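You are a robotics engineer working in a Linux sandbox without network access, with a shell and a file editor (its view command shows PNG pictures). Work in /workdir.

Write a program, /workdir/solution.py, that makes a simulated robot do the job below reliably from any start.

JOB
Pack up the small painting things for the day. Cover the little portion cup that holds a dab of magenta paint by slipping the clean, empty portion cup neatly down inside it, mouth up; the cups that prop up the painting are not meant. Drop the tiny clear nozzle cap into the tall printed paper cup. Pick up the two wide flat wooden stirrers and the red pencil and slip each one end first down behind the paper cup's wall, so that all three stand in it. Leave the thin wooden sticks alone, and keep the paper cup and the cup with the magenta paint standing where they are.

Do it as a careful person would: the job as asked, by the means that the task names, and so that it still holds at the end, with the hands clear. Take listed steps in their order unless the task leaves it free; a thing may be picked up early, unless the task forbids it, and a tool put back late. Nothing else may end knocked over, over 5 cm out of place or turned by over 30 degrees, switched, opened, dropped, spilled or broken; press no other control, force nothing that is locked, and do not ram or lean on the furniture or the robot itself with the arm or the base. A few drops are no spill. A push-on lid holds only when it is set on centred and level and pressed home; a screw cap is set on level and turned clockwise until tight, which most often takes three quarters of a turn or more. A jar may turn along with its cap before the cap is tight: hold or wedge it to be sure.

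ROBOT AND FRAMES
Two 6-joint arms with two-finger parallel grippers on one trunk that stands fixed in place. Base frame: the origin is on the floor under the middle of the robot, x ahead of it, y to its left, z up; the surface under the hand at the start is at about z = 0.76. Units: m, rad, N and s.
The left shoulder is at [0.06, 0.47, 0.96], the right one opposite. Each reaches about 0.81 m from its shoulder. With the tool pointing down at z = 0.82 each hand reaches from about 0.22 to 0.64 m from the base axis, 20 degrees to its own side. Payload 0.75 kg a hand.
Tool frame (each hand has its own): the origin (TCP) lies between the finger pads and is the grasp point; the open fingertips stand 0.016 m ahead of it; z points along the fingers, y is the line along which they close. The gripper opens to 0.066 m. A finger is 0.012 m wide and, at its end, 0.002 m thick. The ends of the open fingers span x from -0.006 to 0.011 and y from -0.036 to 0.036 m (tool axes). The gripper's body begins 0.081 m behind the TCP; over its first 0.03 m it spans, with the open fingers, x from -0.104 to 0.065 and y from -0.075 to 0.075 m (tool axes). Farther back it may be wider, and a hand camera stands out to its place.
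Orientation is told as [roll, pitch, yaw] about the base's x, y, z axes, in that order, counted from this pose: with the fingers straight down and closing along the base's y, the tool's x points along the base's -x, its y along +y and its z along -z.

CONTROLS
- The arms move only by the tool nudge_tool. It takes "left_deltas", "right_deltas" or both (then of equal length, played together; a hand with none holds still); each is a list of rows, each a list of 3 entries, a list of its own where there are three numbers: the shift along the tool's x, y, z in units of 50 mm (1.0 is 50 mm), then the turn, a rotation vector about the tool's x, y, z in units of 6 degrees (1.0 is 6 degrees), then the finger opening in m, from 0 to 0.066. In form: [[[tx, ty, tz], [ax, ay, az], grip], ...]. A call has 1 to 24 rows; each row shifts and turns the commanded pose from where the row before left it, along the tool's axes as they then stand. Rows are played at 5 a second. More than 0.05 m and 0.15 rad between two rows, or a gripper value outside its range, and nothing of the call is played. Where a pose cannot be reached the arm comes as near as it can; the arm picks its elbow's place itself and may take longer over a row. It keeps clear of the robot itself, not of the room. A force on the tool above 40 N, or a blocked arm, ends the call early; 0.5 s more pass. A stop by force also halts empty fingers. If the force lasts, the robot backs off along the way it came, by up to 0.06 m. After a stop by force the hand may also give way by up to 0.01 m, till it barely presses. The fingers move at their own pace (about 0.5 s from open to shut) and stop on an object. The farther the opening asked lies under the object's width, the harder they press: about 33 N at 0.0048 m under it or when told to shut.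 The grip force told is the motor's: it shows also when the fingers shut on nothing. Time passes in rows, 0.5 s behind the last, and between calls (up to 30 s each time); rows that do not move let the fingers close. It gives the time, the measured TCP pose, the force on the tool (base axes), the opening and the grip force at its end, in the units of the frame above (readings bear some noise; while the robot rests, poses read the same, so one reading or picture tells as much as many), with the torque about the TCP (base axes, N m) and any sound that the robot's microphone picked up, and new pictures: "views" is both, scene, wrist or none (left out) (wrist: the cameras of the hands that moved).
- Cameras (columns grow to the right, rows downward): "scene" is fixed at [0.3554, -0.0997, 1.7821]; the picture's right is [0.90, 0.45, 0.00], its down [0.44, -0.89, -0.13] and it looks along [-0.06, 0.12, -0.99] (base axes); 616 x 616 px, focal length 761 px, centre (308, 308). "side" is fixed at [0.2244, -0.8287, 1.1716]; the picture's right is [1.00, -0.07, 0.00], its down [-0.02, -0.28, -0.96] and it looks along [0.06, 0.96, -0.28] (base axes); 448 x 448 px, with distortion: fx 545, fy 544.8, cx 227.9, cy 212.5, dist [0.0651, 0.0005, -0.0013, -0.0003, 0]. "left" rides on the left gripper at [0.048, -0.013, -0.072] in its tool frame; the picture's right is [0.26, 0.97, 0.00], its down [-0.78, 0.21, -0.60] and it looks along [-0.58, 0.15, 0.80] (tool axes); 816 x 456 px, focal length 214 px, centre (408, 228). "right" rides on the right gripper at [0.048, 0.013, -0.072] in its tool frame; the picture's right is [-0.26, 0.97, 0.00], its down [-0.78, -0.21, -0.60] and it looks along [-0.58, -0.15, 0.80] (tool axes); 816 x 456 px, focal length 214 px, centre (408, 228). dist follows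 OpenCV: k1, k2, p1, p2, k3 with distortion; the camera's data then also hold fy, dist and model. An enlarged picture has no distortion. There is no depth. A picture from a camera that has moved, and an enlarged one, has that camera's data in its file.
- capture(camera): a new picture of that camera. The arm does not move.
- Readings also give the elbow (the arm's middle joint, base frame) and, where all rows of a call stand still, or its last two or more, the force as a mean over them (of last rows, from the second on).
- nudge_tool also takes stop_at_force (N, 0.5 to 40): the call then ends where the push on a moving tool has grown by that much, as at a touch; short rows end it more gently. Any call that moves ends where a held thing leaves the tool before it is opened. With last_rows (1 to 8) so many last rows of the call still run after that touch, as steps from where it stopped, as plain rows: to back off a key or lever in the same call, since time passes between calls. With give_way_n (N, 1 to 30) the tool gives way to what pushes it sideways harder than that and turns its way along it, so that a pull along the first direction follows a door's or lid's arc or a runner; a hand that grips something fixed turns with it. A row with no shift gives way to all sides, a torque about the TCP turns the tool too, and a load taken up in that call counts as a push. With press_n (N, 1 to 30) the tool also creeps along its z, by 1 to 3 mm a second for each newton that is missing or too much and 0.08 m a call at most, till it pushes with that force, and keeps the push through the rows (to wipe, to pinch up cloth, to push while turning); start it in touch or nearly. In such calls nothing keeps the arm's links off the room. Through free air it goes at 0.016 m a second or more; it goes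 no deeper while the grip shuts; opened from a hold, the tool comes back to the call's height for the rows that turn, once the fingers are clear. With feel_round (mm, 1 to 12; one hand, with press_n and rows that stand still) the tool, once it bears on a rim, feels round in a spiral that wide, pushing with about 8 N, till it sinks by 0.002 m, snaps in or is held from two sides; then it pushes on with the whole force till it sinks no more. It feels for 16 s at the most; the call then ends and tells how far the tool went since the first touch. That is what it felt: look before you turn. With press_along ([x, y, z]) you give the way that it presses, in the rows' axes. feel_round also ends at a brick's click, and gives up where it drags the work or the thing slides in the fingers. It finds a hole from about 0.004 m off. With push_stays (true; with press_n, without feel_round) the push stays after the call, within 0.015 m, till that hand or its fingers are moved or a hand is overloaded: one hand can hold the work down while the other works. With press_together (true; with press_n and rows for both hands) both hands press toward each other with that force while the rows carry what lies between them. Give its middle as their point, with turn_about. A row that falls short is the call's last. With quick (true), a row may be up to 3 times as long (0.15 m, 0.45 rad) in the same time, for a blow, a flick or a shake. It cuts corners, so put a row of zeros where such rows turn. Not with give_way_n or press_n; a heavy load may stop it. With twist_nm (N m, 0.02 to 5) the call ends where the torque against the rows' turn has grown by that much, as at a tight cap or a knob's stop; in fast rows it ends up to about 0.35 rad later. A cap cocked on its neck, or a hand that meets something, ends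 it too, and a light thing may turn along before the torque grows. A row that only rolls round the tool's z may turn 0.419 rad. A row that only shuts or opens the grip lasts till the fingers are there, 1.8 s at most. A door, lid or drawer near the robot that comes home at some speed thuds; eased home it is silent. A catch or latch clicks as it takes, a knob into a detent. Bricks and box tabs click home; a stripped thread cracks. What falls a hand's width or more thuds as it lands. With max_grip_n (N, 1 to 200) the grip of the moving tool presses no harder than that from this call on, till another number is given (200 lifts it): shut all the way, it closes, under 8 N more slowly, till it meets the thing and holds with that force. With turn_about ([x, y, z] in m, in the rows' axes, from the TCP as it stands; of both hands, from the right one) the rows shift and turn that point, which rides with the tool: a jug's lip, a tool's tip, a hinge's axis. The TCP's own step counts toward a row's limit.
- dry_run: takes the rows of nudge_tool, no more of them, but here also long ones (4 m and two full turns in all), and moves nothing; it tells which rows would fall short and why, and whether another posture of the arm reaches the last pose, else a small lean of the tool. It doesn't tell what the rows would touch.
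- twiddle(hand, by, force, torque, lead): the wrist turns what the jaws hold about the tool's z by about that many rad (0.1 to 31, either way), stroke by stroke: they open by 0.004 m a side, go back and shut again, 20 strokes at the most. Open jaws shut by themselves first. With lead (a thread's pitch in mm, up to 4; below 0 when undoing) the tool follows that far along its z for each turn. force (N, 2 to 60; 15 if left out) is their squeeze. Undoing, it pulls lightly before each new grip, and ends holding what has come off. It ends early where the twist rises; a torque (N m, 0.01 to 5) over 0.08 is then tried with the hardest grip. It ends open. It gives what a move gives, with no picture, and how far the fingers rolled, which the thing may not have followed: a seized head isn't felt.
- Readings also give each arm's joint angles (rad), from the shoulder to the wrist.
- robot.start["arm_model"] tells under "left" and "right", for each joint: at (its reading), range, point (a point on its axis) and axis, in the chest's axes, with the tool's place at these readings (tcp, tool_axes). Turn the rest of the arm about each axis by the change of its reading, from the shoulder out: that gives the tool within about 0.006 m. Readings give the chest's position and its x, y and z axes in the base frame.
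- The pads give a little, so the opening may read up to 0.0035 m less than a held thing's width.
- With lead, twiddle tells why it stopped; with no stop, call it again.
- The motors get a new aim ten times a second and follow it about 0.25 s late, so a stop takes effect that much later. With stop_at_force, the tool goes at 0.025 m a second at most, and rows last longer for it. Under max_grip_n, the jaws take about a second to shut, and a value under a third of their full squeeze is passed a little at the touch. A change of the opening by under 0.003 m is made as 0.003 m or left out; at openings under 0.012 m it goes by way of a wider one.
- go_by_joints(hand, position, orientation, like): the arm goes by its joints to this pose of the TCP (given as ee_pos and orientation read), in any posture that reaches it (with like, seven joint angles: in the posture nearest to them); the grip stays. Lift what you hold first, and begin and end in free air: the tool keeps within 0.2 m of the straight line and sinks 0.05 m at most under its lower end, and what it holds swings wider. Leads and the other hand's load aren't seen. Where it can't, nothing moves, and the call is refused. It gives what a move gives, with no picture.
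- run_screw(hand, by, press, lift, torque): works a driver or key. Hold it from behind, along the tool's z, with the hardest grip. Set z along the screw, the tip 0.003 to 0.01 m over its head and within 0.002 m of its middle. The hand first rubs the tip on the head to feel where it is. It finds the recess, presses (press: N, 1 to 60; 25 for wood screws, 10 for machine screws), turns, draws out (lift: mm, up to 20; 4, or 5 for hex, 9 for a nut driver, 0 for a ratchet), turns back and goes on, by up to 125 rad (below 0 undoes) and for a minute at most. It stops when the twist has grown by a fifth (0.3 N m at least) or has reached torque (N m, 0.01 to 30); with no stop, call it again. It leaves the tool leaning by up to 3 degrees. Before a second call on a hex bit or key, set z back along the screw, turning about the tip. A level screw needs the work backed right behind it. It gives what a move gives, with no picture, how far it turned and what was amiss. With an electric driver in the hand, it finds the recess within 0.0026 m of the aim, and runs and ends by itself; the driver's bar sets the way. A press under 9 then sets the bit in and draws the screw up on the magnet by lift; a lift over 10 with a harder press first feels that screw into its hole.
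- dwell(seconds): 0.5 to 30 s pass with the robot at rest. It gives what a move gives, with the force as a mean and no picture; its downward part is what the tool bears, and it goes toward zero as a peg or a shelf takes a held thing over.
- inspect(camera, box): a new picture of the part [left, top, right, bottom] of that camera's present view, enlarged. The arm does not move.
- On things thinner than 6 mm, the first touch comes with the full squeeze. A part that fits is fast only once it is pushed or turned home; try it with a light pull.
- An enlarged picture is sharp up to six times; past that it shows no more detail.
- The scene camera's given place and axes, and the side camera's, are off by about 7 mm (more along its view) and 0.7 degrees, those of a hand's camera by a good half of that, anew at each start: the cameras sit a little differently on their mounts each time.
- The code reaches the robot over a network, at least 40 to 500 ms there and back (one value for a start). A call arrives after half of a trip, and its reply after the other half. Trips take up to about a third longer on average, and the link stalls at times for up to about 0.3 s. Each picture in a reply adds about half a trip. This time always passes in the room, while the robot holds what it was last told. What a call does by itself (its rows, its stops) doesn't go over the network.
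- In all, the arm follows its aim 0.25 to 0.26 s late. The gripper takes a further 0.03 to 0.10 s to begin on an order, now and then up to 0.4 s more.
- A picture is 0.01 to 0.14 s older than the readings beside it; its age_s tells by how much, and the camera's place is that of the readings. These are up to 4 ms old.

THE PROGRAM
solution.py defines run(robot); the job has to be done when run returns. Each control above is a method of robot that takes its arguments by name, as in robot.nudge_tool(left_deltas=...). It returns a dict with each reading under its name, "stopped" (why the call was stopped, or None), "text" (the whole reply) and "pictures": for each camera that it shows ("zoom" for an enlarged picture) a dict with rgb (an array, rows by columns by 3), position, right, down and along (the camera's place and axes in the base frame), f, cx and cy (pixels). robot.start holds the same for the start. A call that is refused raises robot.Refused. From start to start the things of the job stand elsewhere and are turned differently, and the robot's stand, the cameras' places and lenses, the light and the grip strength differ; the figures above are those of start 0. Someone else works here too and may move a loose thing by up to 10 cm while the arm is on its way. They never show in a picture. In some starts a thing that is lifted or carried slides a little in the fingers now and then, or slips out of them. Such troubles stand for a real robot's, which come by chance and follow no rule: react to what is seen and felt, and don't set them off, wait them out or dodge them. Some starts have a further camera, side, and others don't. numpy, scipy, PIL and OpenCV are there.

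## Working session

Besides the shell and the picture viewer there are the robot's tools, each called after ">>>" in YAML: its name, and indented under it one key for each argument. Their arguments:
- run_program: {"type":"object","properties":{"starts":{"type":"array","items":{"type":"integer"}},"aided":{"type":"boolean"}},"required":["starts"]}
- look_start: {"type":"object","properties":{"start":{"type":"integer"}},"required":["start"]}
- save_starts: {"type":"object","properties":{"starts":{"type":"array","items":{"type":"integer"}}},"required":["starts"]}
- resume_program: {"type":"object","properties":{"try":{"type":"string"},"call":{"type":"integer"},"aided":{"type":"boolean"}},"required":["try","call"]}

Start 0 reads:
time_s: 0.0
left_ee_pos: [0.3313, 0.1266, 1.058]
left_orientation: [0.012, 0.007, -0.002]
left_ft_force: [0.5, 0.2, 0.0]
left_torque: [0.0, -0.03, 0.01]
left_width: 0.066
left_gripper_force: 0.1
left_joint angles: [0.902, 0.284, 0.0, 1.197, 0.0, 1.674, 0.901]
left_elbow: [0.148, 0.359, 1.231]
right_ee_pos: [0.2739, -0.0952, 1.0579]
right_orientation: [-0.011, 0.005, 0.0]
right_ft_force: [-0.4, -0.8, 0.0]
right_torque: [-0.04, 0.02, -0.02]
right_width: 0.066
right_gripper_force: 0.0
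right_joint angles: [1.052, 0.262, 0.0, 1.23, 0.0, 1.662, 1.051]
right_elbow: [0.127, -0.3529, 1.2339]
chest position: [0.0002, -0.0, 0.9599]
chest axes: [[1.0, -0.0002, 0.0], [0.0002, 1.0, 0.0], [0.0, 0.0, 1.0]]
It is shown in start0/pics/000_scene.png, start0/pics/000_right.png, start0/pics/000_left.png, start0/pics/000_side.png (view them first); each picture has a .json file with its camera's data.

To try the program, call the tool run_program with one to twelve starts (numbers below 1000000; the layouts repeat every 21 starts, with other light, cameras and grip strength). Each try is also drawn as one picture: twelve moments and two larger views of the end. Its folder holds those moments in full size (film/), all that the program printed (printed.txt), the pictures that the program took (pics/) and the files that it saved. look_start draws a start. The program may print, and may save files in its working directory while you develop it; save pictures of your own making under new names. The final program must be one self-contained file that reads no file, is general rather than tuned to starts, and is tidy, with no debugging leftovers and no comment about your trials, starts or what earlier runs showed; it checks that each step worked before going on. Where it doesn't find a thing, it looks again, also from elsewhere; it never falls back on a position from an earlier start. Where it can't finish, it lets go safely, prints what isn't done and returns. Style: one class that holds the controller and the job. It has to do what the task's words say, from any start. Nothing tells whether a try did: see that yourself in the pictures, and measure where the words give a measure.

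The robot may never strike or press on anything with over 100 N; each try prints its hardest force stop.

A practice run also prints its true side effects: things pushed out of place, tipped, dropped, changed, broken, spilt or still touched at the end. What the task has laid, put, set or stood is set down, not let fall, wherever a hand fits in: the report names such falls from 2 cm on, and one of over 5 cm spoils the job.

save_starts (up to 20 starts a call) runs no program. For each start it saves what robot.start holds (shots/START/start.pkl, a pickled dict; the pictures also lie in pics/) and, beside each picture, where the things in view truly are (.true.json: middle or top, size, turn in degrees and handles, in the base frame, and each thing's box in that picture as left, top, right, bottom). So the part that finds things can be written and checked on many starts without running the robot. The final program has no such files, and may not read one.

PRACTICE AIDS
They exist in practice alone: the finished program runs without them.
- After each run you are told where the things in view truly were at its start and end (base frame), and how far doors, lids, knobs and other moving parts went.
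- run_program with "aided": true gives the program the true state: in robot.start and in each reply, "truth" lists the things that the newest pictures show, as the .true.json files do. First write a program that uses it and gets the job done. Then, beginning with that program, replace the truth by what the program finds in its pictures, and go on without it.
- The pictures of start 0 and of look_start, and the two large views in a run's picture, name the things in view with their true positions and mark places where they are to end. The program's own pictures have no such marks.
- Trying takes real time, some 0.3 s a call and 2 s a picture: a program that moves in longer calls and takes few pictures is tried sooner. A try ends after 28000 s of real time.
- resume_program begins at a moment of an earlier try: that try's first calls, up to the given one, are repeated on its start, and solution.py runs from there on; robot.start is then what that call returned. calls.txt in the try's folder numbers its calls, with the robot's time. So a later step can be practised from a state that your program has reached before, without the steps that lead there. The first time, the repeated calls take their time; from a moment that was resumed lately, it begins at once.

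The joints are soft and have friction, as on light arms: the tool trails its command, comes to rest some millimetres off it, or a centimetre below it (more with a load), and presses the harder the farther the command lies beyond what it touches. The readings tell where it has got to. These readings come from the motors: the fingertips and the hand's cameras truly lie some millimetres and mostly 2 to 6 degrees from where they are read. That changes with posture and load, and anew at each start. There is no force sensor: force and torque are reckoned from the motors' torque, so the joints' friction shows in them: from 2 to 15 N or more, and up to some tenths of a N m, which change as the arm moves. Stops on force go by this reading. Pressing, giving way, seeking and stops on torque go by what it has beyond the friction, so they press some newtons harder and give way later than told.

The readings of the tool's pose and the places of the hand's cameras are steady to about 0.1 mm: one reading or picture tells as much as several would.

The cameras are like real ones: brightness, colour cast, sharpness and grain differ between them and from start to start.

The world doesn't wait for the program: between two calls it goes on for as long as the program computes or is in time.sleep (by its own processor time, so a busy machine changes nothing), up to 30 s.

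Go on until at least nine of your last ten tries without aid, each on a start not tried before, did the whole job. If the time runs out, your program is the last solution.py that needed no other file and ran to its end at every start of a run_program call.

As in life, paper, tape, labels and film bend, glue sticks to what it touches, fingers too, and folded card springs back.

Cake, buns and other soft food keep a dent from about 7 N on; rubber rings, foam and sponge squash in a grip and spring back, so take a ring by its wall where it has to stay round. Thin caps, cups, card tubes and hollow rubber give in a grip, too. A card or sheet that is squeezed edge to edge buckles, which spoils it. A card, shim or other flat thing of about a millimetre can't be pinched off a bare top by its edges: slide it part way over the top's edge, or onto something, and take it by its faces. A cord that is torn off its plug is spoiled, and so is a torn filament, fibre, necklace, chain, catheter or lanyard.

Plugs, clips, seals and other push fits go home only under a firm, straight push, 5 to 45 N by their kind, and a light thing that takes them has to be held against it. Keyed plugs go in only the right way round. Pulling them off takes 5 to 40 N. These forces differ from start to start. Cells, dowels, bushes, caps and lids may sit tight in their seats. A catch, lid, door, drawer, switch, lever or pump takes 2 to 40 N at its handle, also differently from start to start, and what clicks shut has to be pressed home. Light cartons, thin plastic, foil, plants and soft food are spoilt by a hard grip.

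```bash
cd /workdir; ls -laR . | head -50; for f in start0/pics/*.json; do echo $f; cat $f; echo; done; nproc; free -g; python3 -c "import cv2, scipy, numpy; print(cv2.__version__, scipy.__version__, numpy.__version__)"
```

```text
.:
total 16
drwxr-xr-x  4 agent agent 4096 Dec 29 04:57 .
drwxr-xr-x 22 root  root  4096 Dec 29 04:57 ..
drwxr-xr-x  2 agent agent 4096 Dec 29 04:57 pics
drwxr-xr-x  3 agent agent 4096 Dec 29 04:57 start0

./pics:
total 8
drwxr-xr-x 2 agent agent 4096 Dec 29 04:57 .
drwxr-xr-x 4 agent agent 4096 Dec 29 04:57 ..

./start0:
total 12
drwxr-xr-x 3 agent agent 4096 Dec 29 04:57 .
drwxr-xr-x 4 agent agent 4096 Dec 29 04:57 ..
drwxr-xr-x 2 agent agent 4096 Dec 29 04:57 pics

./start0/pics:
total 1692
drwxr-xr-x 2 agent agent   4096 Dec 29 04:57 .
drwxr-xr-x 3 agent agent   4096 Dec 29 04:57 ..
-rw-r--r-- 1 agent agent    197 Jan  1  1970 000_left.json
-rw-r--r-- 1 agent agent 456816 Jan  1  1970 000_left.png
-rw-r--r-- 1 agent agent    201 Jan  1  1970 000_right.json
-rw-r--r-- 1 agent agent 485208 Jan  1  1970 000_right.png
-rw-r--r-- 1 agent agent    198 Jan  1  1970 000_scene.json
-rw-r--r-- 1 agent agent 517301 Jan  1  1970 000_scene.png
-rw-r--r-- 1 agent agent    276 Jan  1  1970 000_side.json
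-rw-r--r-- 1 agent agent 240681 Jan  1  1970 000_side.png
start0/pics/000_left.json
{"position": [0.2839, 0.1143, 1.1291], "right": [-0.2546, 0.9669, 0.0124], "down": [0.7804, 0.1978, 0.5932], "along": [0.571, 0.1607, -0.8049], "f": 214.0, "cx": 408.0, "cy": 228.0, "age_s": 0.025}
start0/pics/000_right.json
{"position": [0.2258, -0.0818, 1.1308], "right": [0.2556, 0.9667, -0.0123], "down": [0.7789, -0.1984, 0.5949], "along": [0.5727, -0.1617, -0.8038], "f": 214.0, "cx": 408.0, "cy": 228.0, "age_s": 0.037}
start0/pics/000_scene.json
{"position": [0.3554, -0.0997, 1.7821], "right": [0.8951, 0.4458, 0.0], "down": [0.4419, -0.8874, -0.1314], "along": [-0.0586, 0.1176, -0.9913], "f": 761.2, "cx": 308.0, "cy": 308.0, "age_s": 0.052}
start0/pics/000_side.json
{"position": [0.2244, -0.8287, 1.1716], "right": [0.9979, -0.0654, 0.0], "down": [-0.0183, -0.2795, -0.96], "along": [0.0628, 0.9579, -0.2801], "f": 545.0, "cx": 227.9, "cy": 212.5, "fy": 544.8, "dist": [0.0651, 0.0005, -0.0013, -0.0003, 0], "model": "radial", "age_s": 0.053}
2
               total        used        free      shared  buff/cache   available
Mem:               3           0           3           0           0           3
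Swap:              0           0           0
4.12.0 1.16.1 2.3.5
```

View /workdir/start0/pics/000_scene.png

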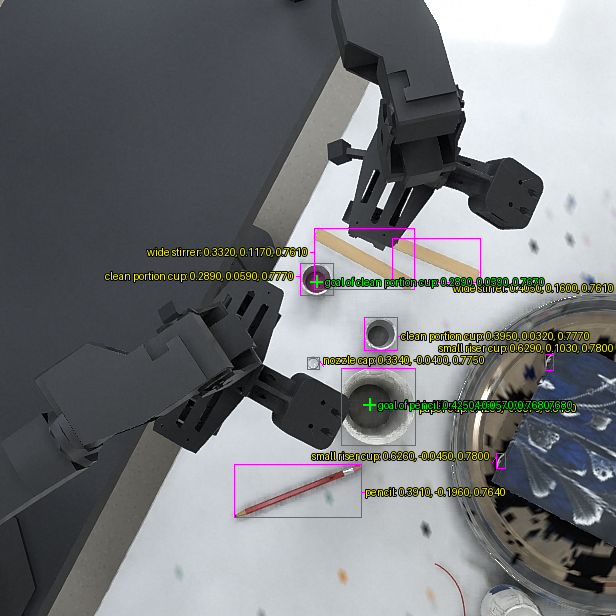

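View /workdir/start0/pics/000_right.png

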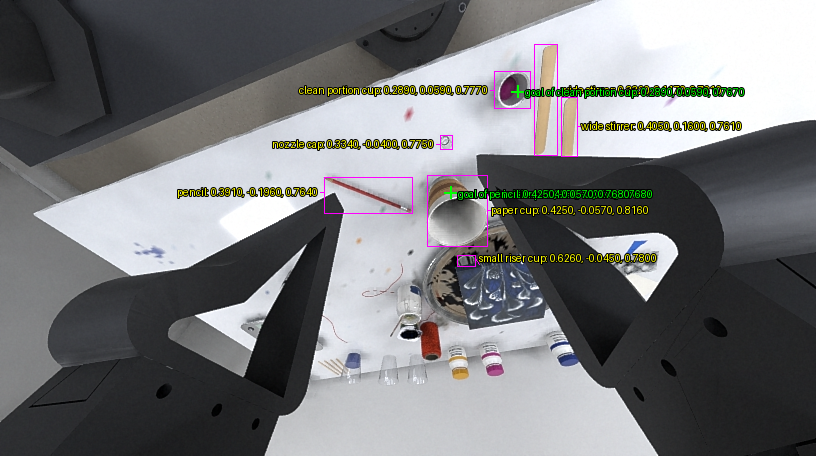

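View /workdir/start0/pics/000_left.png

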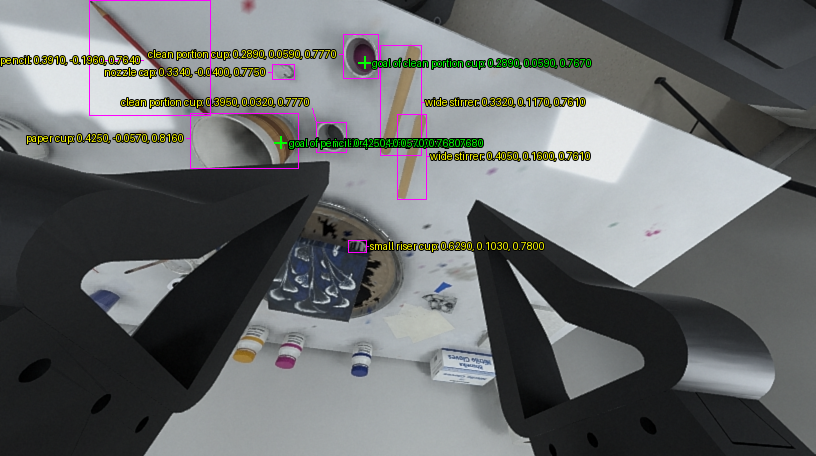

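View /workdir/start0/pics/000_side.png

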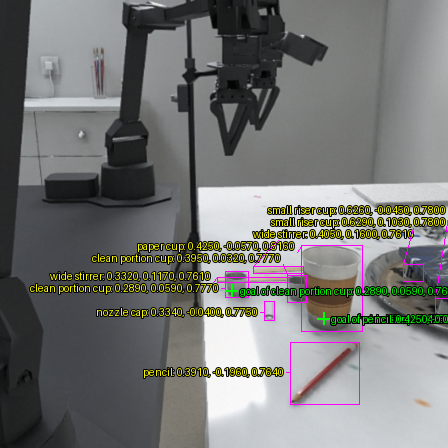

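>>> save_starts:
  starts: [0,1,2,3,4,5,6,7,8,9,10,11,12,13,14,15,16,17,18,19]

```text
shots/0: start.pkl, pics/000_scene.true.json, pics/000_right.true.json, pics/000_left.true.json, pics/000_side.true.json
shots/1: start.pkl, pics/000_scene.true.json, pics/000_right.true.json, pics/000_left.true.json, pics/000_side.true.json
shots/2: start.pkl, pics/000_scene.true.json, pics/000_right.true.json, pics/000_left.true.json, pics/000_side.true.json
shots/3: start.pkl, pics/000_scene.true.json, pics/000_right.true.json, pics/000_left.true.json, pics/000_side.true.json
shots/4: start.pkl, pics/000_scene.true.json, pics/000_right.true.json, pics/000_left.true.json, pics/000_side.true.json
shots/5: start.pkl, pics/000_scene.true.json, pics/000_right.true.json, pics/000_left.true.json, pics/000_side.true.json
shots/6: start.pkl, pics/000_scene.true.json, pics/000_right.true.json, pics/000_left.true.json, pics/000_side.true.json
shots/7: start.pkl, pics/000_scene.true.json, pics/000_right.true.json, pics/000_left.true.json, pics/000_side.true.json
shots/8: start.pkl, pics/000_scene.true.json, pics/000_right.true.json, pics/000_left.true.json, pics/000_side.true.json
shots/9: start.pkl, pics/000_scene.true.json, pics/000_right.true.json, pics/000_left.true.json, pics/000_side.true.json
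shots/10: start.pkl, pics/000_scene.true.json, pics/000_right.true.json, pics/000_left.true.json, pics/000_side.true.json
shots/11: start.pkl, pics/000_scene.true.json, pics/000_right.true.json, pics/000_left.true.json, pics/000_side.true.json
shots/12: start.pkl, pics/000_scene.true.json, pics/000_right.true.json, pics/000_left.true.json, pics/000_side.true.json
shots/13: start.pkl, pics/000_scene.true.json, pics/000_right.true.json, pics/000_left.true.json, pics/000_side.true.json
shots/14: start.pkl, pics/000_scene.true.json, pics/000_right.true.json, pics/000_left.true.json, pics/000_side.true.json
shots/15: start.pkl, pics/000_scene.true.json, pics/000_right.true.json, pics/000_left.true.json, pics/000_side.true.json
shots/16: start.pkl, pics/000_scene.true.json, pics/000_right.true.json, pics/000_left.true.json, pics/000_side.true.json
shots/17: start.pkl, pics/000_scene.true.json, pics/000_right.true.json, pics/000_left.true.json, pics/000_side.true.json
shots/18: start.pkl, pics/000_scene.true.json, pics/000_right.true.json, pics/000_left.true.json, pics/000_side.true.json
shots/19: start.pkl, pics/000_scene.true.json, pics/000_right.true.json, pics/000_left.true.json, pics/000_side.true.json
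```

```bash
cd /workdir; ls shots/0 shots/0/pics shots/1/pics; for f in shots/0/pics/*.true.json; do echo $f; cat $f; echo; done; python3 -c "
import pickle
s=pickle.load(open('shots/0/start.pkl','rb'))
for k,v in s.items():
    if k=='pictures':
        for c,p in v.items(): print(c,{a:(b.shape if a=='rgb' else b) for a,b in p.items()})
    else: print(k,':',v)
"
```

```text
shots/0:
pics
start.pkl

shots/0/pics:
000_left.json
000_left.png
000_left.true.json
000_right.json
000_right.png
000_right.true.json
000_scene.json
000_scene.png
000_scene.true.json
000_side.json
000_side.png
000_side.true.json

shots/1/pics:
000_left.json
000_left.png
000_left.true.json
000_right.json
000_right.png
000_right.true.json
000_scene.json
000_scene.png
000_scene.true.json
000_side.json
000_side.png
000_side.true.json
shots/0/pics/000_left.true.json
{"time_s": 0.0, "things": [{"name": "clean portion cup", "centre": [0.395, 0.032, 0.777], "size": [0.042, 0.04, 0.035], "yaw": 85.0, "tilt": 0, "foot_top_z": [0.76, 0.795], "box": [316, 122, 346, 152]}, {"name": "clean portion cup", "centre": [0.289, 0.059, 0.777], "size": [0.042, 0.04, 0.035], "yaw": -141.0, "tilt": 0, "foot_top_z": [0.76, 0.795], "box": [343, 34, 378, 78]}, {"name": "nozzle cap", "centre": [0.334, -0.04, 0.775], "size": [0.016, 0.015, 0.029], "yaw": 0.0, "tilt": 0, "foot_top_z": [0.76, 0.789], "box": [272, 64, 294, 79]}, {"name": "paper cup", "centre": [0.425, -0.057, 0.816], "size": [0.09, 0.088, 0.112], "yaw": 87.0, "tilt": 0, "foot_top_z": [0.76, 0.872], "box": [190, 113, 298, 168]}, {"name": "wide stirrer", "centre": [0.405, 0.16, 0.761], "size": [0.15, 0.018, 0.002], "yaw": -177.0, "tilt": 0, "foot_top_z": [0.76, 0.762], "box": [397, 114, 426, 199]}, {"name": "wide stirrer", "centre": [0.332, 0.117, 0.761], "size": [0.15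, 0.018, 0.002], "yaw": -3.0, "tilt": 0, "foot_top_z": [0.76, 0.762], "box": [380, 45, 421, 155]}, {"name": "pencil", "centre": [0.391, -0.196, 0.764], "size": [0.172, 0.008, 0.008], "yaw": -132.0, "tilt": 0, "foot_top_z": [0.76, 0.768], "box": [89, 0, 210, 115]}, {"name": "small riser cup", "centre": [0.629, 0.103, 0.78], "size": [0.042, 0.04, 0.035], "yaw": -90.0, "tilt": 180, "foot_top_z": [0.762, 0.797], "box": [348, 240, 366, 252]}, {"name": "small riser cup", "centre": [0.626, -0.045, 0.78], "size": [0.042, 0.04, 0.035], "yaw": -90.0, "tilt": 180, "foot_top_z": [0.762, 0.797]}]}
shots/0/pics/000_right.true.json
{"time_s": 0.0, "things": [{"name": "clean portion cup", "centre": [0.395, 0.032, 0.777], "size": [0.042, 0.04, 0.035], "yaw": 85.0, "tilt": 0, "foot_top_z": [0.76, 0.795]}, {"name": "clean portion cup", "centre": [0.289, 0.059, 0.777], "size": [0.042, 0.04, 0.035], "yaw": -141.0, "tilt": 0, "foot_top_z": [0.76, 0.795], "box": [494, 71, 530, 108]}, {"name": "nozzle cap", "centre": [0.334, -0.04, 0.775], "size": [0.016, 0.015, 0.029], "yaw": 0.0, "tilt": 0, "foot_top_z": [0.76, 0.789], "box": [440, 135, 452, 149]}, {"name": "paper cup", "centre": [0.425, -0.057, 0.816], "size": [0.09, 0.088, 0.112], "yaw": 87.0, "tilt": 0, "foot_top_z": [0.76, 0.872], "box": [427, 175, 487, 246]}, {"name": "wide stirrer", "centre": [0.405, 0.16, 0.761], "size": [0.15, 0.018, 0.002], "yaw": -177.0, "tilt": 0, "foot_top_z": [0.76, 0.762], "box": [561, 97, 577, 156]}, {"name": "wide stirrer", "centre": [0.332, 0.117, 0.761], "size": [0.15, 0.018, 0.002], "yaw": -3.0, "tilt": 0, "foot_top_z": [0.76, 0.762], "box": [534, 44, 557, 155]}, {"name": "pencil", "centre": [0.391, -0.196, 0.764], "size": [0.172, 0.008, 0.008], "yaw": -132.0, "tilt": 0, "foot_top_z": [0.76, 0.768], "box":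 [324, 177, 412, 213]}, {"name": "small riser cup", "centre": [0.629, 0.103, 0.78], "size": [0.042, 0.04, 0.035], "yaw": -90.0, "tilt": 180, "foot_top_z": [0.762, 0.797]}, {"name": "small riser cup", "centre": [0.626, -0.045, 0.78], "size": [0.042, 0.04, 0.035], "yaw": -90.0, "tilt": 180, "foot_top_z": [0.762, 0.797], "box": [457, 255, 475, 266]}]}
shots/0/pics/000_scene.true.json
{"time_s": 0.0, "things": [{"name": "clean portion cup", "centre": [0.395, 0.032, 0.777], "size": [0.042, 0.04, 0.035], "yaw": 85.0, "tilt": 0, "foot_top_z": [0.76, 0.795], "box": [364, 317, 397, 350]}, {"name": "clean portion cup", "centre": [0.289, 0.059, 0.777], "size": [0.042, 0.04, 0.035], "yaw": -141.0, "tilt": 0, "foot_top_z": [0.76, 0.795], "box": [300, 263, 333, 295]}, {"name": "nozzle cap", "centre": [0.334, -0.04, 0.775], "size": [0.016, 0.015, 0.029], "yaw": 0.0, "tilt": 0, "foot_top_z": [0.76, 0.789], "box": [307, 357, 319, 369]}, {"name": "paper cup", "centre": [0.425, -0.057, 0.816], "size": [0.09, 0.088, 0.112], "yaw": 87.0, "tilt": 0, "foot_top_z": [0.76, 0.872], "box": [341, 368, 415, 445]}, {"name": "wide stirrer", "centre": [0.405, 0.16, 0.761], "size": [0.15, 0.018, 0.002], "yaw": -177.0, "tilt": 0, "foot_top_z": [0.76, 0.762], "box": [392, 238, 480, 282]}, {"name": "wide stirrer", "centre": [0.332, 0.117, 0.761], "size": [0.15, 0.018, 0.002], "yaw": -3.0, "tilt": 0, "foot_top_z": [0.76, 0.762], "box": [314, 228, 414, 289]}, {"name": "pencil", "centre": [0.391, -0.196, 0.764], "size": [0.172, 0.008, 0.008], "yaw": -132.0, "tilt": 0, "foot_top_z": [0.76, 0.768], "box": [234, 464, 361, 517]}, {"name": "small riser cup", "centre": [0.629, 0.103, 0.78], "size": [0.042, 0.04, 0.035], "yaw": -90.0, "tilt": 180, "foot_top_z": [0.762, 0.797], "box": [545, 354, 553, 370]}, {"name":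 "small riser cup", "centre": [0.626, -0.045, 0.78], "size": [0.042, 0.04, 0.035], "yaw": -90.0, "tilt": 180, "foot_top_z": [0.762, 0.797], "box": [496, 453, 505, 468]}]}
shots/0/pics/000_side.true.json
{"time_s": 0.0, "things": [{"name": "clean portion cup", "centre": [0.395, 0.032, 0.777], "size": [0.042, 0.04, 0.035], "yaw": 85.0, "tilt": 0, "foot_top_z": [0.76, 0.795], "box": [287, 275, 306, 302]}, {"name": "clean portion cup", "centre": [0.289, 0.059, 0.777], "size": [0.042, 0.04, 0.035], "yaw": -141.0, "tilt": 0, "foot_top_z": [0.76, 0.795], "box": [225, 271, 248, 297]}, {"name": "nozzle cap", "centre": [0.334, -0.04, 0.775], "size": [0.016, 0.015, 0.029], "yaw": 0.0, "tilt": 0, "foot_top_z": [0.76, 0.789], "box": [264, 301, 274, 320]}, {"name": "paper cup", "centre": [0.425, -0.057, 0.816], "size": [0.09, 0.088, 0.112], "yaw": 87.0, "tilt": 0, "foot_top_z": [0.76, 0.872], "box": [301, 245, 362, 331]}, {"name": "wide stirrer", "centre": [0.405, 0.16, 0.761], "size": [0.15, 0.018, 0.002], "yaw": -177.0, "tilt": 0, "foot_top_z": [0.76, 0.762], "box": [253, 266, 303, 273]}, {"name": "wide stirrer", "centre": [0.332, 0.117, 0.761], "size": [0.15, 0.018, 0.002], "yaw": -3.0, "tilt": 0, "foot_top_z": [0.76, 0.762], "box": [217, 277, 289, 282]}, {"name": "pencil", "centre": [0.391, -0.196, 0.764], "size": [0.172, 0.008, 0.008], "yaw": -132.0, "tilt": 0, "foot_top_z": [0.76, 0.768], "box": [290, 342, 359, 404]}, {"name": "small riser cup", "centre": [0.629, 0.103, 0.78], "size": [0.042, 0.04, 0.035], "yaw": -90.0, "tilt": 180, "foot_top_z": [0.762, 0.797], "box": [403, 264, 423, 281]}, {"name": "small riser cup", "centre": [0.626, -0.045, 0.78], "size": [0.042, 0.04, 0.035], "yaw": -90.0, "tilt": 180, "foot_top_z": [0.762, 0.797], "box": [435, 298, 464, 320]}]}
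stopped : None
text : time_s: 0.0
left_ee_pos: [0.3313, 0.1266, 1.058]
left_orientation: [0.012, 0.007, -0.002]
left_ft_force: [0.5, 0.2, 0.0]
left_torque: [0.0, -0.03, 0.01]
left_width: 0.066
left_gripper_force: 0.1
left_joint angles: [0.902, 0.284, 0.0, 1.197, 0.0, 1.674, 0.901]
left_elbow: [0.148, 0.359, 1.231]
right_ee_pos: [0.2739, -0.0952, 1.0579]
right_orientation: [-0.011, 0.005, 0.0]
right_ft_force: [-0.4, -0.8, 0.0]
right_torque: [-0.04, 0.02, -0.02]
right_width: 0.066
right_gripper_force: 0.0
right_joint angles: [1.052, 0.262, 0.0, 1.23, 0.0, 1.662, 1.051]
right_elbow: [0.127, -0.3529, 1.2339]
chest position: [0.0002, -0.0, 0.9599]
chest axes: [[1.0, -0.0002, 0.0], [0.0002, 1.0, 0.0], [0.0, 0.0, 1.0]]
time_s : 0.0
left_ee_pos : [0.3313, 0.1266, 1.058]
left_orientation : [0.012, 0.007, -0.002]
left_ft_force : [0.5, 0.2, 0.0]
left_torque : [0.0, -0.03, 0.01]
left_width : 0.066
left_gripper_force : 0.1
left_joint angles : [0.902, 0.284, 0.0, 1.197, 0.0, 1.674, 0.901]
left_elbow : [0.148, 0.359, 1.231]
right_ee_pos : [0.2739, -0.0952, 1.0579]
right_orientation : [-0.011, 0.005, 0.0]
right_ft_force : [-0.4, -0.8, 0.0]
right_torque : [-0.04, 0.02, -0.02]
right_width : 0.066
right_gripper_force : 0.0
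right_joint angles : [1.052, 0.262, 0.0, 1.23, 0.0, 1.662, 1.051]
right_elbow : [0.127, -0.3529, 1.2339]
chest position : [0.0002, -0.0, 0.9599]
chest axes : [[1.0, -0.0002, 0.0], [0.0002, 1.0, 0.0], [0.0, 0.0, 1.0]]
scene {'position': array([ 0.3554, -0.0997,  1.7821]), 'right': array([0.8951, 0.4458, 0.    ]), 'down': array([ 0.4419, -0.8874, -0.1314]), 'along': array([-0.0586,  0.1176, -0.9913]), 'f': 761.2, 'cx': 308.0, 'cy': 308.0, 'age_s': 0.052, 'rgb': (616, 616, 3)}
right {'position': array([ 0.2258, -0.0818,  1.1308]), 'right': array([ 0.2556,  0.9667, -0.0123]), 'down': array([ 0.7789, -0.1984,  0.5949]), 'along': array([ 0.5727, -0.1617, -0.8038]), 'f': 214.0, 'cx': 408.0, 'cy': 228.0, 'age_s': 0.037, 'rgb': (456, 816, 3)}
left {'position': array([0.2839, 0.1143, 1.1291]), 'right': array([-0.2546,  0.9669,  0.0124]), 'down': array([0.7804, 0.1978, 0.5932]), 'along': array([ 0.571 ,  0.1607, -0.8049]), 'f': 214.0, 'cx': 408.0, 'cy': 228.0, 'age_s': 0.025, 'rgb': (456, 816, 3)}
side {'position': array([ 0.2244, -0.8287,  1.1716]), 'right': array([ 0.9979, -0.0654,  0.    ]), 'down': array([-0.0183, -0.2795, -0.96  ]), 'along': array([ 0.0628,  0.9579, -0.2801]), 'f': 545.0, 'cx': 227.9, 'cy': 212.5, 'fy': 544.8, 'dist': array([ 0.0651,  0.0005, -0.0013, -0.0003,  0.    ]), 'model': 'radial', 'age_s': 0.053, 'rgb': (448, 448, 3)}
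arm_model : {'left': {'at': [0.90268, 0.28519, 0.0, 1.1973, -0.0007, 1.6736, 0.90059], 'range': [[-3.05433, 3.05433], [-1.81514, 1.22173], [0.0, 0.0], [0.03491, 3.10669], [-3.05433, 3.05433], [-1.8326, 2.19911], [-3.05433, 3.05433]], 'point': [[0.06, 0.47, -0.0481], [0.06, 0.47, 0.0], [0.06, 0.47, 0.0], [0.1477, 0.3589, 0.2711], [0.2711, 0.2025, 0.2888], [0.3328, 0.1243, 0.2976], [0.332, 0.1256, 0.1929]], 'axis': [[0.0, 0.0, -1.0], [0.7849, 0.6196, 0.0], [0.0, 0.0, 0.0], [0.7849, 0.6196, 0.0], [-0.6171, 0.7819, -0.0882], [0.7849, 0.6196, 0.0008], [0.0084, -0.0118, 0.9999]], 'slides': [False, False, False, False, False, False, False], 'tcp': [0.3312, 0.1267, 0.0979], 'tool_axes': [[-1.0, 0.0011, 0.0076], [0.0012, 0.9999, 0.0118], [-0.0076, 0.0118, -0.9999]]}, 'right': {'at': [1.05174, 0.26197, 0.0, 1.23098, 0.00017, 1.66103, 1.05086], 'range': [[-3.05433, 3.05433], [-1.81514, 1.22173], [0.0, 0.0], [0.03491, 3.10669], [-3.05433, 3.05433], [-1.8326, 2.19911], [-3.05433, 3.05433]], 'point': [[0.06, -0.47, -0.048], [0.06, -0.47, 0.0], [0.06, -0.47, 0.0], [0.1271, -0.3526, 0.2743], [0.226, -0.1795, 0.2899], [0.2754, -0.0929, 0.2977], [0.2748, -0.094, 0.1929]], 'axis': [[0.0, 0.0, 1.0], [-0.8683, 0.4961, 0.0], [0.0, 0.0, 0.0], [-0.8683, 0.4961, 0.0], [0.4946, 0.8657, 0.0778], [-0.8683, 0.496, 0.0002], [-0.0063, -0.0107, -0.9999]], 'slides': [False, False, False, False, False, False, False], 'tcp': [0.2742, -0.095, 0.0979], 'tool_axes': [[-1.0, -0.0001, 0.0055], [-0.0002, 0.9999, -0.0107], [-0.0055, -0.0107, -0.9999]]}}
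```

>>> save_starts:
  starts: [20,21,22,23,24,25,26,27,28,29,30,31,32,33,34,35,36,37,38,39]

```text
shots/20: start.pkl, pics/000_scene.true.json, pics/000_right.true.json, pics/000_left.true.json, pics/000_side.true.json
shots/21: start.pkl, pics/000_scene.true.json, pics/000_right.true.json, pics/000_left.true.json, pics/000_side.true.json
shots/22: start.pkl, pics/000_scene.true.json, pics/000_right.true.json, pics/000_left.true.json, pics/000_side.true.json
shots/23: start.pkl, pics/000_scene.true.json, pics/000_right.true.json, pics/000_left.true.json, pics/000_side.true.json
shots/24: start.pkl, pics/000_scene.true.json, pics/000_right.true.json, pics/000_left.true.json, pics/000_side.true.json
shots/25: start.pkl, pics/000_scene.true.json, pics/000_right.true.json, pics/000_left.true.json, pics/000_side.true.json
shots/26: start.pkl, pics/000_scene.true.json, pics/000_right.true.json, pics/000_left.true.json, pics/000_side.true.json
shots/27: start.pkl, pics/000_scene.true.json, pics/000_right.true.json, pics/000_left.true.json, pics/000_side.true.json
shots/28: start.pkl, pics/000_scene.true.json, pics/000_right.true.json, pics/000_left.true.json, pics/000_side.true.json
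shots/29: start.pkl, pics/000_scene.true.json, pics/000_right.true.json, pics/000_left.true.json, pics/000_side.true.json
shots/30: start.pkl, pics/000_scene.true.json, pics/000_right.true.json, pics/000_left.true.json, pics/000_side.true.json
shots/31: start.pkl, pics/000_scene.true.json, pics/000_right.true.json, pics/000_left.true.json, pics/000_side.true.json
shots/32: start.pkl, pics/000_scene.true.json, pics/000_right.true.json, pics/000_left.true.json, pics/000_side.true.json
shots/33: start.pkl, pics/000_scene.true.json, pics/000_right.true.json, pics/000_left.true.json, pics/000_side.true.json
shots/34: start.pkl, pics/000_scene.true.json, pics/000_right.true.json, pics/000_left.true.json, pics/000_side.true.json
shots/35: start.pkl, pics/000_scene.true.json, pics/000_right.true.json, pics/000_left.true.json, pics/000_side.true.json
shots/36: start.pkl, pics/000_scene.true.json, pics/000_right.true.json, pics/000_left.true.json, pics/000_side.true.json
shots/37: start.pkl, pics/000_scene.true.json, pics/000_right.true.json, pics/000_left.true.json, pics/000_side.true.json
shots/38: start.pkl, pics/000_scene.true.json, pics/000_right.true.json, pics/000_left.true.json, pics/000_side.true.json
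shots/39: start.pkl, pics/000_scene.true.json, pics/000_right.true.json, pics/000_left.true.json, pics/000_side.true.json
```

```bash
cd /workdir; mkdir -p dev; cat > dev/summ.py <<'E'
import json,pickle,numpy as np,cv2,os
for s in range(40):
    t=json.load(open(f'shots/{s}/pics/000_scene.true.json'))['things']
    st=pickle.load(open(f'shots/{s}/start.pkl','rb'))
    print(s,' | '.join(f"{x['name'][:6]} {x['centre'][0]:.3f},{x['centre'][1]:.3f}"+(f" y{x['yaw']:.0f}" if x['name'] in('pencil','wide stirrer') else '') for x in t if 'riser' not in x['name']), 'z',t[0]['foot_top_z'], list(st['pictures']))
E
python3 dev/summ.py
python3 - <<'E'
import pickle,numpy as np,cv2
for k in range(0,24,6):
    ims=[cv2.cvtColor(pickle.load(open(f'/workdir/shots/{s}/start.pkl','rb'))['pictures']['scene']['rgb'],cv2.COLOR_RGB2BGR) for s in range(k,k+6)]
    print([i.shape for i in ims])
    ims=[cv2.resize(i,(616,616)) for i in ims]
    cv2.imwrite(f'/workdir/dev/m{k}.png',np.vstack([np.hstack(ims[:3]),np.hstack(ims[3:])]))
E
```

```text
0 clean  0.395,0.032 | clean  0.289,0.059 | nozzle 0.334,-0.040 | paper  0.425,-0.057 | wide s 0.405,0.160 y-177 | wide s 0.332,0.117 y-3 | pencil 0.391,-0.196 y-132 z [0.76, 0.795] ['scene', 'right', 'left', 'side']
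1 clean  0.506,0.090 | clean  0.401,0.095 | nozzle 0.368,-0.089 | paper  0.506,-0.004 | wide s 0.484,0.214 y12 | wide s 0.440,0.170 y0 | pencil 0.498,-0.120 y-154 z [0.76, 0.795] ['scene', 'right', 'left', 'side']
2 clean  0.409,0.037 | clean  0.288,0.050 | nozzle 0.323,-0.015 | paper  0.420,-0.060 | wide s 0.402,0.176 y16 | wide s 0.340,0.120 y0 | pencil 0.378,-0.191 y179 z [0.76, 0.795] ['scene', 'right', 'left', 'side']
3 clean  0.500,0.050 | clean  0.428,0.055 | nozzle 0.374,-0.011 | paper  0.520,-0.060 | wide s 0.506,0.188 y-21 | wide s 0.433,0.126 y170 | pencil 0.491,-0.172 y-12 z [0.76, 0.795] ['scene', 'right', 'left', 'side']
4 clean  0.432,0.032 | clean  0.350,0.040 | nozzle 0.350,-0.124 | paper  0.454,-0.079 | wide s 0.450,0.170 y0 | wide s 0.394,0.133 y-11 | pencil 0.454,-0.168 y20 z [0.76, 0.795] ['scene', 'right', 'left', 'side']
5 clean  0.419,0.045 | clean  0.311,0.052 | nozzle 0.275,-0.076 | paper  0.420,-0.060 | wide s 0.419,0.173 y-7 | wide s 0.340,0.120 y0 | pencil 0.400,-0.190 y-90 z [0.76, 0.795] ['scene', 'right', 'left', 'side']
6 clean  0.442,-0.007 | clean  0.337,0.005 | nozzle 0.295,-0.180 | paper  0.421,-0.106 | wide s 0.430,0.136 y177 | wide s 0.390,0.070 y0 | pencil 0.461,-0.220 y25 | lid 0.600,-0.500 | stir s 0.741,-0.270 z [0.76, 0.795] ['scene', 'right', 'left', 'side']
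7 clean  0.449,0.108 | clean  0.350,0.090 | nozzle 0.332,-0.063 | paper  0.476,0.007 | wide s 0.450,0.220 y0 | wide s 0.390,0.170 y0 | pencil 0.469,-0.138 y70 z [0.76, 0.795] ['scene', 'right', 'left', 'side']
8 clean  0.460,0.039 | clean  0.333,0.060 | nozzle 0.322,-0.161 | paper  0.470,-0.060 | wide s 0.448,0.190 y165 | wide s 0.390,0.120 y0 | pencil 0.450,-0.190 y-90 z [0.76, 0.795] ['scene', 'right', 'left', 'side']
9 clean  0.384,0.042 | clean  0.290,0.026 | nozzle 0.238,-0.091 | paper  0.420,-0.060 | wide s 0.400,0.170 y0 | wide s 0.340,0.120 y0 | pencil 0.400,-0.199 y144 z [0.76, 0.795] ['scene', 'right', 'left', 'side']
10 clean  0.449,-0.014 | clean  0.358,0.003 | nozzle 0.299,-0.151 | paper  0.470,-0.110 | wide s 0.456,0.133 y-179 | wide s 0.383,0.063 y178 | pencil 0.450,-0.240 y-90 z [0.76, 0.795] ['scene', 'right', 'left', 'side']
11 clean  0.438,0.036 | clean  0.345,0.044 | nozzle 0.392,-0.133 | paper  0.460,-0.047 | wide s 0.450,0.170 y0 | wide s 0.401,0.113 y168 | pencil 0.450,-0.190 y-90 z [0.76, 0.795] ['scene', 'right', 'left', 'side']
12 clean  0.445,0.096 | clean  0.334,0.083 | nozzle 0.328,-0.038 | paper  0.470,-0.010 | wide s 0.450,0.220 y0 | wide s 0.372,0.161 y14 | pencil 0.450,-0.140 y-90 z [0.76, 0.795] ['scene', 'right', 'left', 'side']
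13 clean  0.450,0.100 | clean  0.383,0.102 | nozzle 0.334,0.013 | paper  0.463,0.002 | wide s 0.450,0.220 y0 | wide s 0.390,0.170 y0 | pencil 0.454,-0.117 y164 z [0.76, 0.795] ['scene', 'right', 'left', 'side']
14 clean  0.435,0.080 | clean  0.348,0.071 | nozzle 0.290,0.042 | paper  0.470,-0.010 | wide s 0.450,0.220 y0 | wide s 0.392,0.167 y-163 | pencil 0.450,-0.140 y-90 z [0.76, 0.795] ['scene', 'right', 'left', 'side']
15 clean  0.450,0.050 | clean  0.377,0.054 | nozzle 0.339,-0.027 | paper  0.456,-0.044 | wide s 0.450,0.170 y0 | wide s 0.390,0.120 y0 | pencil 0.472,-0.206 y-42 z [0.76, 0.795] ['scene', 'right', 'left', 'side']
16 clean  0.396,0.034 | clean  0.305,0.021 | nozzle 0.322,-0.200 | paper  0.393,-0.052 | wide s 0.400,0.174 y27 | wide s 0.340,0.120 y0 | pencil 0.410,-0.203 y-76 z [0.76, 0.795] ['scene', 'right', 'left', 'side']
17 clean  0.456,0.040 | clean  0.337,0.032 | nozzle 0.391,0.048 | paper  0.470,-0.060 | wide s 0.444,0.181 y2 | wide s 0.380,0.125 y-152 | pencil 0.450,-0.190 y-90 z [0.76, 0.795] ['scene', 'right', 'left', 'side']
18 clean  0.389,0.052 | clean  0.307,0.059 | nozzle 0.344,-0.156 | paper  0.420,-0.060 | wide s 0.388,0.166 y-169 | wide s 0.340,0.120 y0 | pencil 0.400,-0.190 y-90 z [0.76, 0.795] ['scene', 'right', 'left', 'side']
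19 clean  0.414,0.041 | clean  0.313,0.060 | nozzle 0.369,-0.178 | paper  0.420,-0.060 | wide s 0.411,0.168 y-16 | wide s 0.340,0.120 y0 | pencil 0.400,-0.190 y-90 | stir s 0.691,-0.220 z [0.76, 0.795] ['scene', 'right', 'left', 'side']
20 clean  0.500,0.050 | clean  0.422,0.049 | nozzle 0.369,-0.001 | paper  0.520,-0.060 | wide s 0.508,0.163 y174 | wide s 0.455,0.125 y174 | pencil 0.508,-0.184 y9 z [0.76, 0.795] ['scene', 'right', 'left', 'side']
21 clean  0.395,0.032 | clean  0.289,0.059 | nozzle 0.334,-0.040 | paper  0.425,-0.057 | wide s 0.405,0.160 y-177 | wide s 0.332,0.117 y-3 | pencil 0.391,-0.196 y-132 z [0.76, 0.795] ['scene', 'right', 'left', 'side']
22 clean  0.506,0.090 | clean  0.401,0.095 | nozzle 0.368,-0.089 | paper  0.506,-0.004 | wide s 0.484,0.214 y12 | wide s 0.440,0.170 y0 | pencil 0.498,-0.120 y-154 z [0.76, 0.795] ['scene', 'right', 'left', 'side']
23 clean  0.409,0.037 | clean  0.288,0.050 | nozzle 0.323,-0.015 | paper  0.420,-0.060 | wide s 0.402,0.176 y16 | wide s 0.340,0.120 y0 | pencil 0.378,-0.191 y179 z [0.76, 0.795] ['scene', 'right', 'left', 'side']
24 clean  0.500,0.050 | clean  0.428,0.055 | nozzle 0.374,-0.011 | paper  0.520,-0.060 | wide s 0.506,0.188 y-21 | wide s 0.433,0.126 y170 | pencil 0.491,-0.172 y-12 z [0.76, 0.795] ['scene', 'right', 'left', 'side']
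25 clean  0.432,0.032 | clean  0.350,0.040 | nozzle 0.350,-0.124 | paper  0.454,-0.079 | wide s 0.450,0.170 y0 | wide s 0.394,0.133 y-11 | pencil 0.454,-0.168 y20 z [0.76, 0.795] ['scene', 'right', 'left', 'side']
26 clean  0.419,0.045 | clean  0.311,0.052 | nozzle 0.275,-0.076 | paper  0.420,-0.060 | wide s 0.419,0.173 y-7 | wide s 0.340,0.120 y0 | pencil 0.400,-0.190 y-90 z [0.76, 0.795] ['scene', 'right', 'left', 'side']
27 clean  0.442,-0.007 | clean  0.337,0.005 | nozzle 0.295,-0.180 | paper  0.421,-0.106 | wide s 0.430,0.136 y177 | wide s 0.390,0.070 y0 | pencil 0.461,-0.220 y25 z [0.76, 0.795] ['scene', 'right', 'left', 'side']
28 clean  0.449,0.108 | clean  0.350,0.090 | nozzle 0.332,-0.063 | paper  0.476,0.007 | wide s 0.450,0.220 y0 | wide s 0.390,0.170 y0 | pencil 0.469,-0.138 y70 | lid 0.600,-0.400 z [0.76, 0.795] ['scene', 'right', 'left', 'side']
29 clean  0.460,0.039 | clean  0.333,0.060 | nozzle 0.322,-0.161 | paper  0.470,-0.060 | wide s 0.448,0.190 y165 | wide s 0.390,0.120 y0 | pencil 0.450,-0.190 y-90 z [0.76, 0.795] ['scene', 'right', 'left', 'side']
30 clean  0.384,0.042 | clean  0.290,0.026 | nozzle 0.238,-0.091 | paper  0.420,-0.060 | wide s 0.400,0.170 y0 | wide s 0.340,0.120 y0 | pencil 0.400,-0.199 y144 z [0.76, 0.795] ['scene', 'right', 'left', 'side']
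31 clean  0.449,-0.014 | clean  0.358,0.003 | nozzle 0.299,-0.151 | paper  0.470,-0.110 | wide s 0.456,0.133 y-179 | wide s 0.383,0.063 y178 | pencil 0.450,-0.240 y-90 z [0.76, 0.795] ['scene', 'right', 'left', 'side']
32 clean  0.438,0.036 | clean  0.345,0.044 | nozzle 0.392,-0.133 | paper  0.460,-0.047 | wide s 0.450,0.170 y0 | wide s 0.401,0.113 y168 | pencil 0.450,-0.190 y-90 | lid 0.600,-0.450 z [0.76, 0.795] ['scene', 'right', 'left', 'side']
33 clean  0.445,0.096 | clean  0.334,0.083 | nozzle 0.328,-0.038 | paper  0.470,-0.010 | wide s 0.450,0.220 y0 | wide s 0.372,0.161 y14 | pencil 0.450,-0.140 y-90 z [0.76, 0.795] ['scene', 'right', 'left', 'side']
34 clean  0.450,0.100 | clean  0.383,0.102 | nozzle 0.334,0.013 | paper  0.463,0.002 | wide s 0.450,0.220 y0 | wide s 0.390,0.170 y0 | pencil 0.454,-0.117 y164 z [0.76, 0.795] ['scene', 'right', 'left', 'side']
35 clean  0.435,0.080 | clean  0.348,0.071 | nozzle 0.290,0.042 | paper  0.470,-0.010 | wide s 0.450,0.220 y0 | wide s 0.392,0.167 y-163 | pencil 0.450,-0.140 y-90 z [0.76, 0.795] ['scene', 'right', 'left', 'side']
36 clean  0.450,0.050 | clean  0.377,0.054 | nozzle 0.339,-0.027 | paper  0.456,-0.044 | wide s 0.450,0.170 y0 | wide s 0.390,0.120 y0 | pencil 0.472,-0.206 y-42 z [0.76, 0.795] ['scene', 'right', 'left', 'side']
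37 clean  0.396,0.034 | clean  0.305,0.021 | nozzle 0.322,-0.200 | paper  0.393,-0.052 | wide s 0.400,0.174 y27 | wide s 0.340,0.120 y0 | pencil 0.410,-0.203 y-76 z [0.76, 0.795] ['scene', 'right', 'left', 'side']
38 clean  0.456,0.040 | clean  0.337,0.032 | nozzle 0.391,0.048 | paper  0.470,-0.060 | wide s 0.444,0.181 y2 | wide s 0.380,0.125 y-152 | pencil 0.450,-0.190 y-90 z [0.76, 0.795] ['scene', 'right', 'left', 'side']
39 clean  0.389,0.052 | clean  0.307,0.059 | nozzle 0.344,-0.156 | paper  0.420,-0.060 | wide s 0.388,0.166 y-169 | wide s 0.340,0.120 y0 | pencil 0.400,-0.190 y-90 | lid 0.550,-0.450 | stir s 0.691,-0.220 z [0.76, 0.795] ['scene', 'right', 'left', 'side']
[(616, 616, 3), (616, 616, 3), (616, 616, 3), (616, 616, 3), (616, 616, 3), (616, 616, 3)]
[(616, 616, 3), (616, 616, 3), (616, 616, 3), (616, 616, 3), (616, 616, 3), (616, 616, 3)]
[(616, 616, 3), (616, 616, 3), (616, 616, 3), (616, 616, 3), (616, 616, 3), (616, 616, 3)]
[(616, 616, 3), (616, 616, 3), (616, 616, 3), (616, 616, 3), (616, 616, 3), (616, 616, 3)]
```

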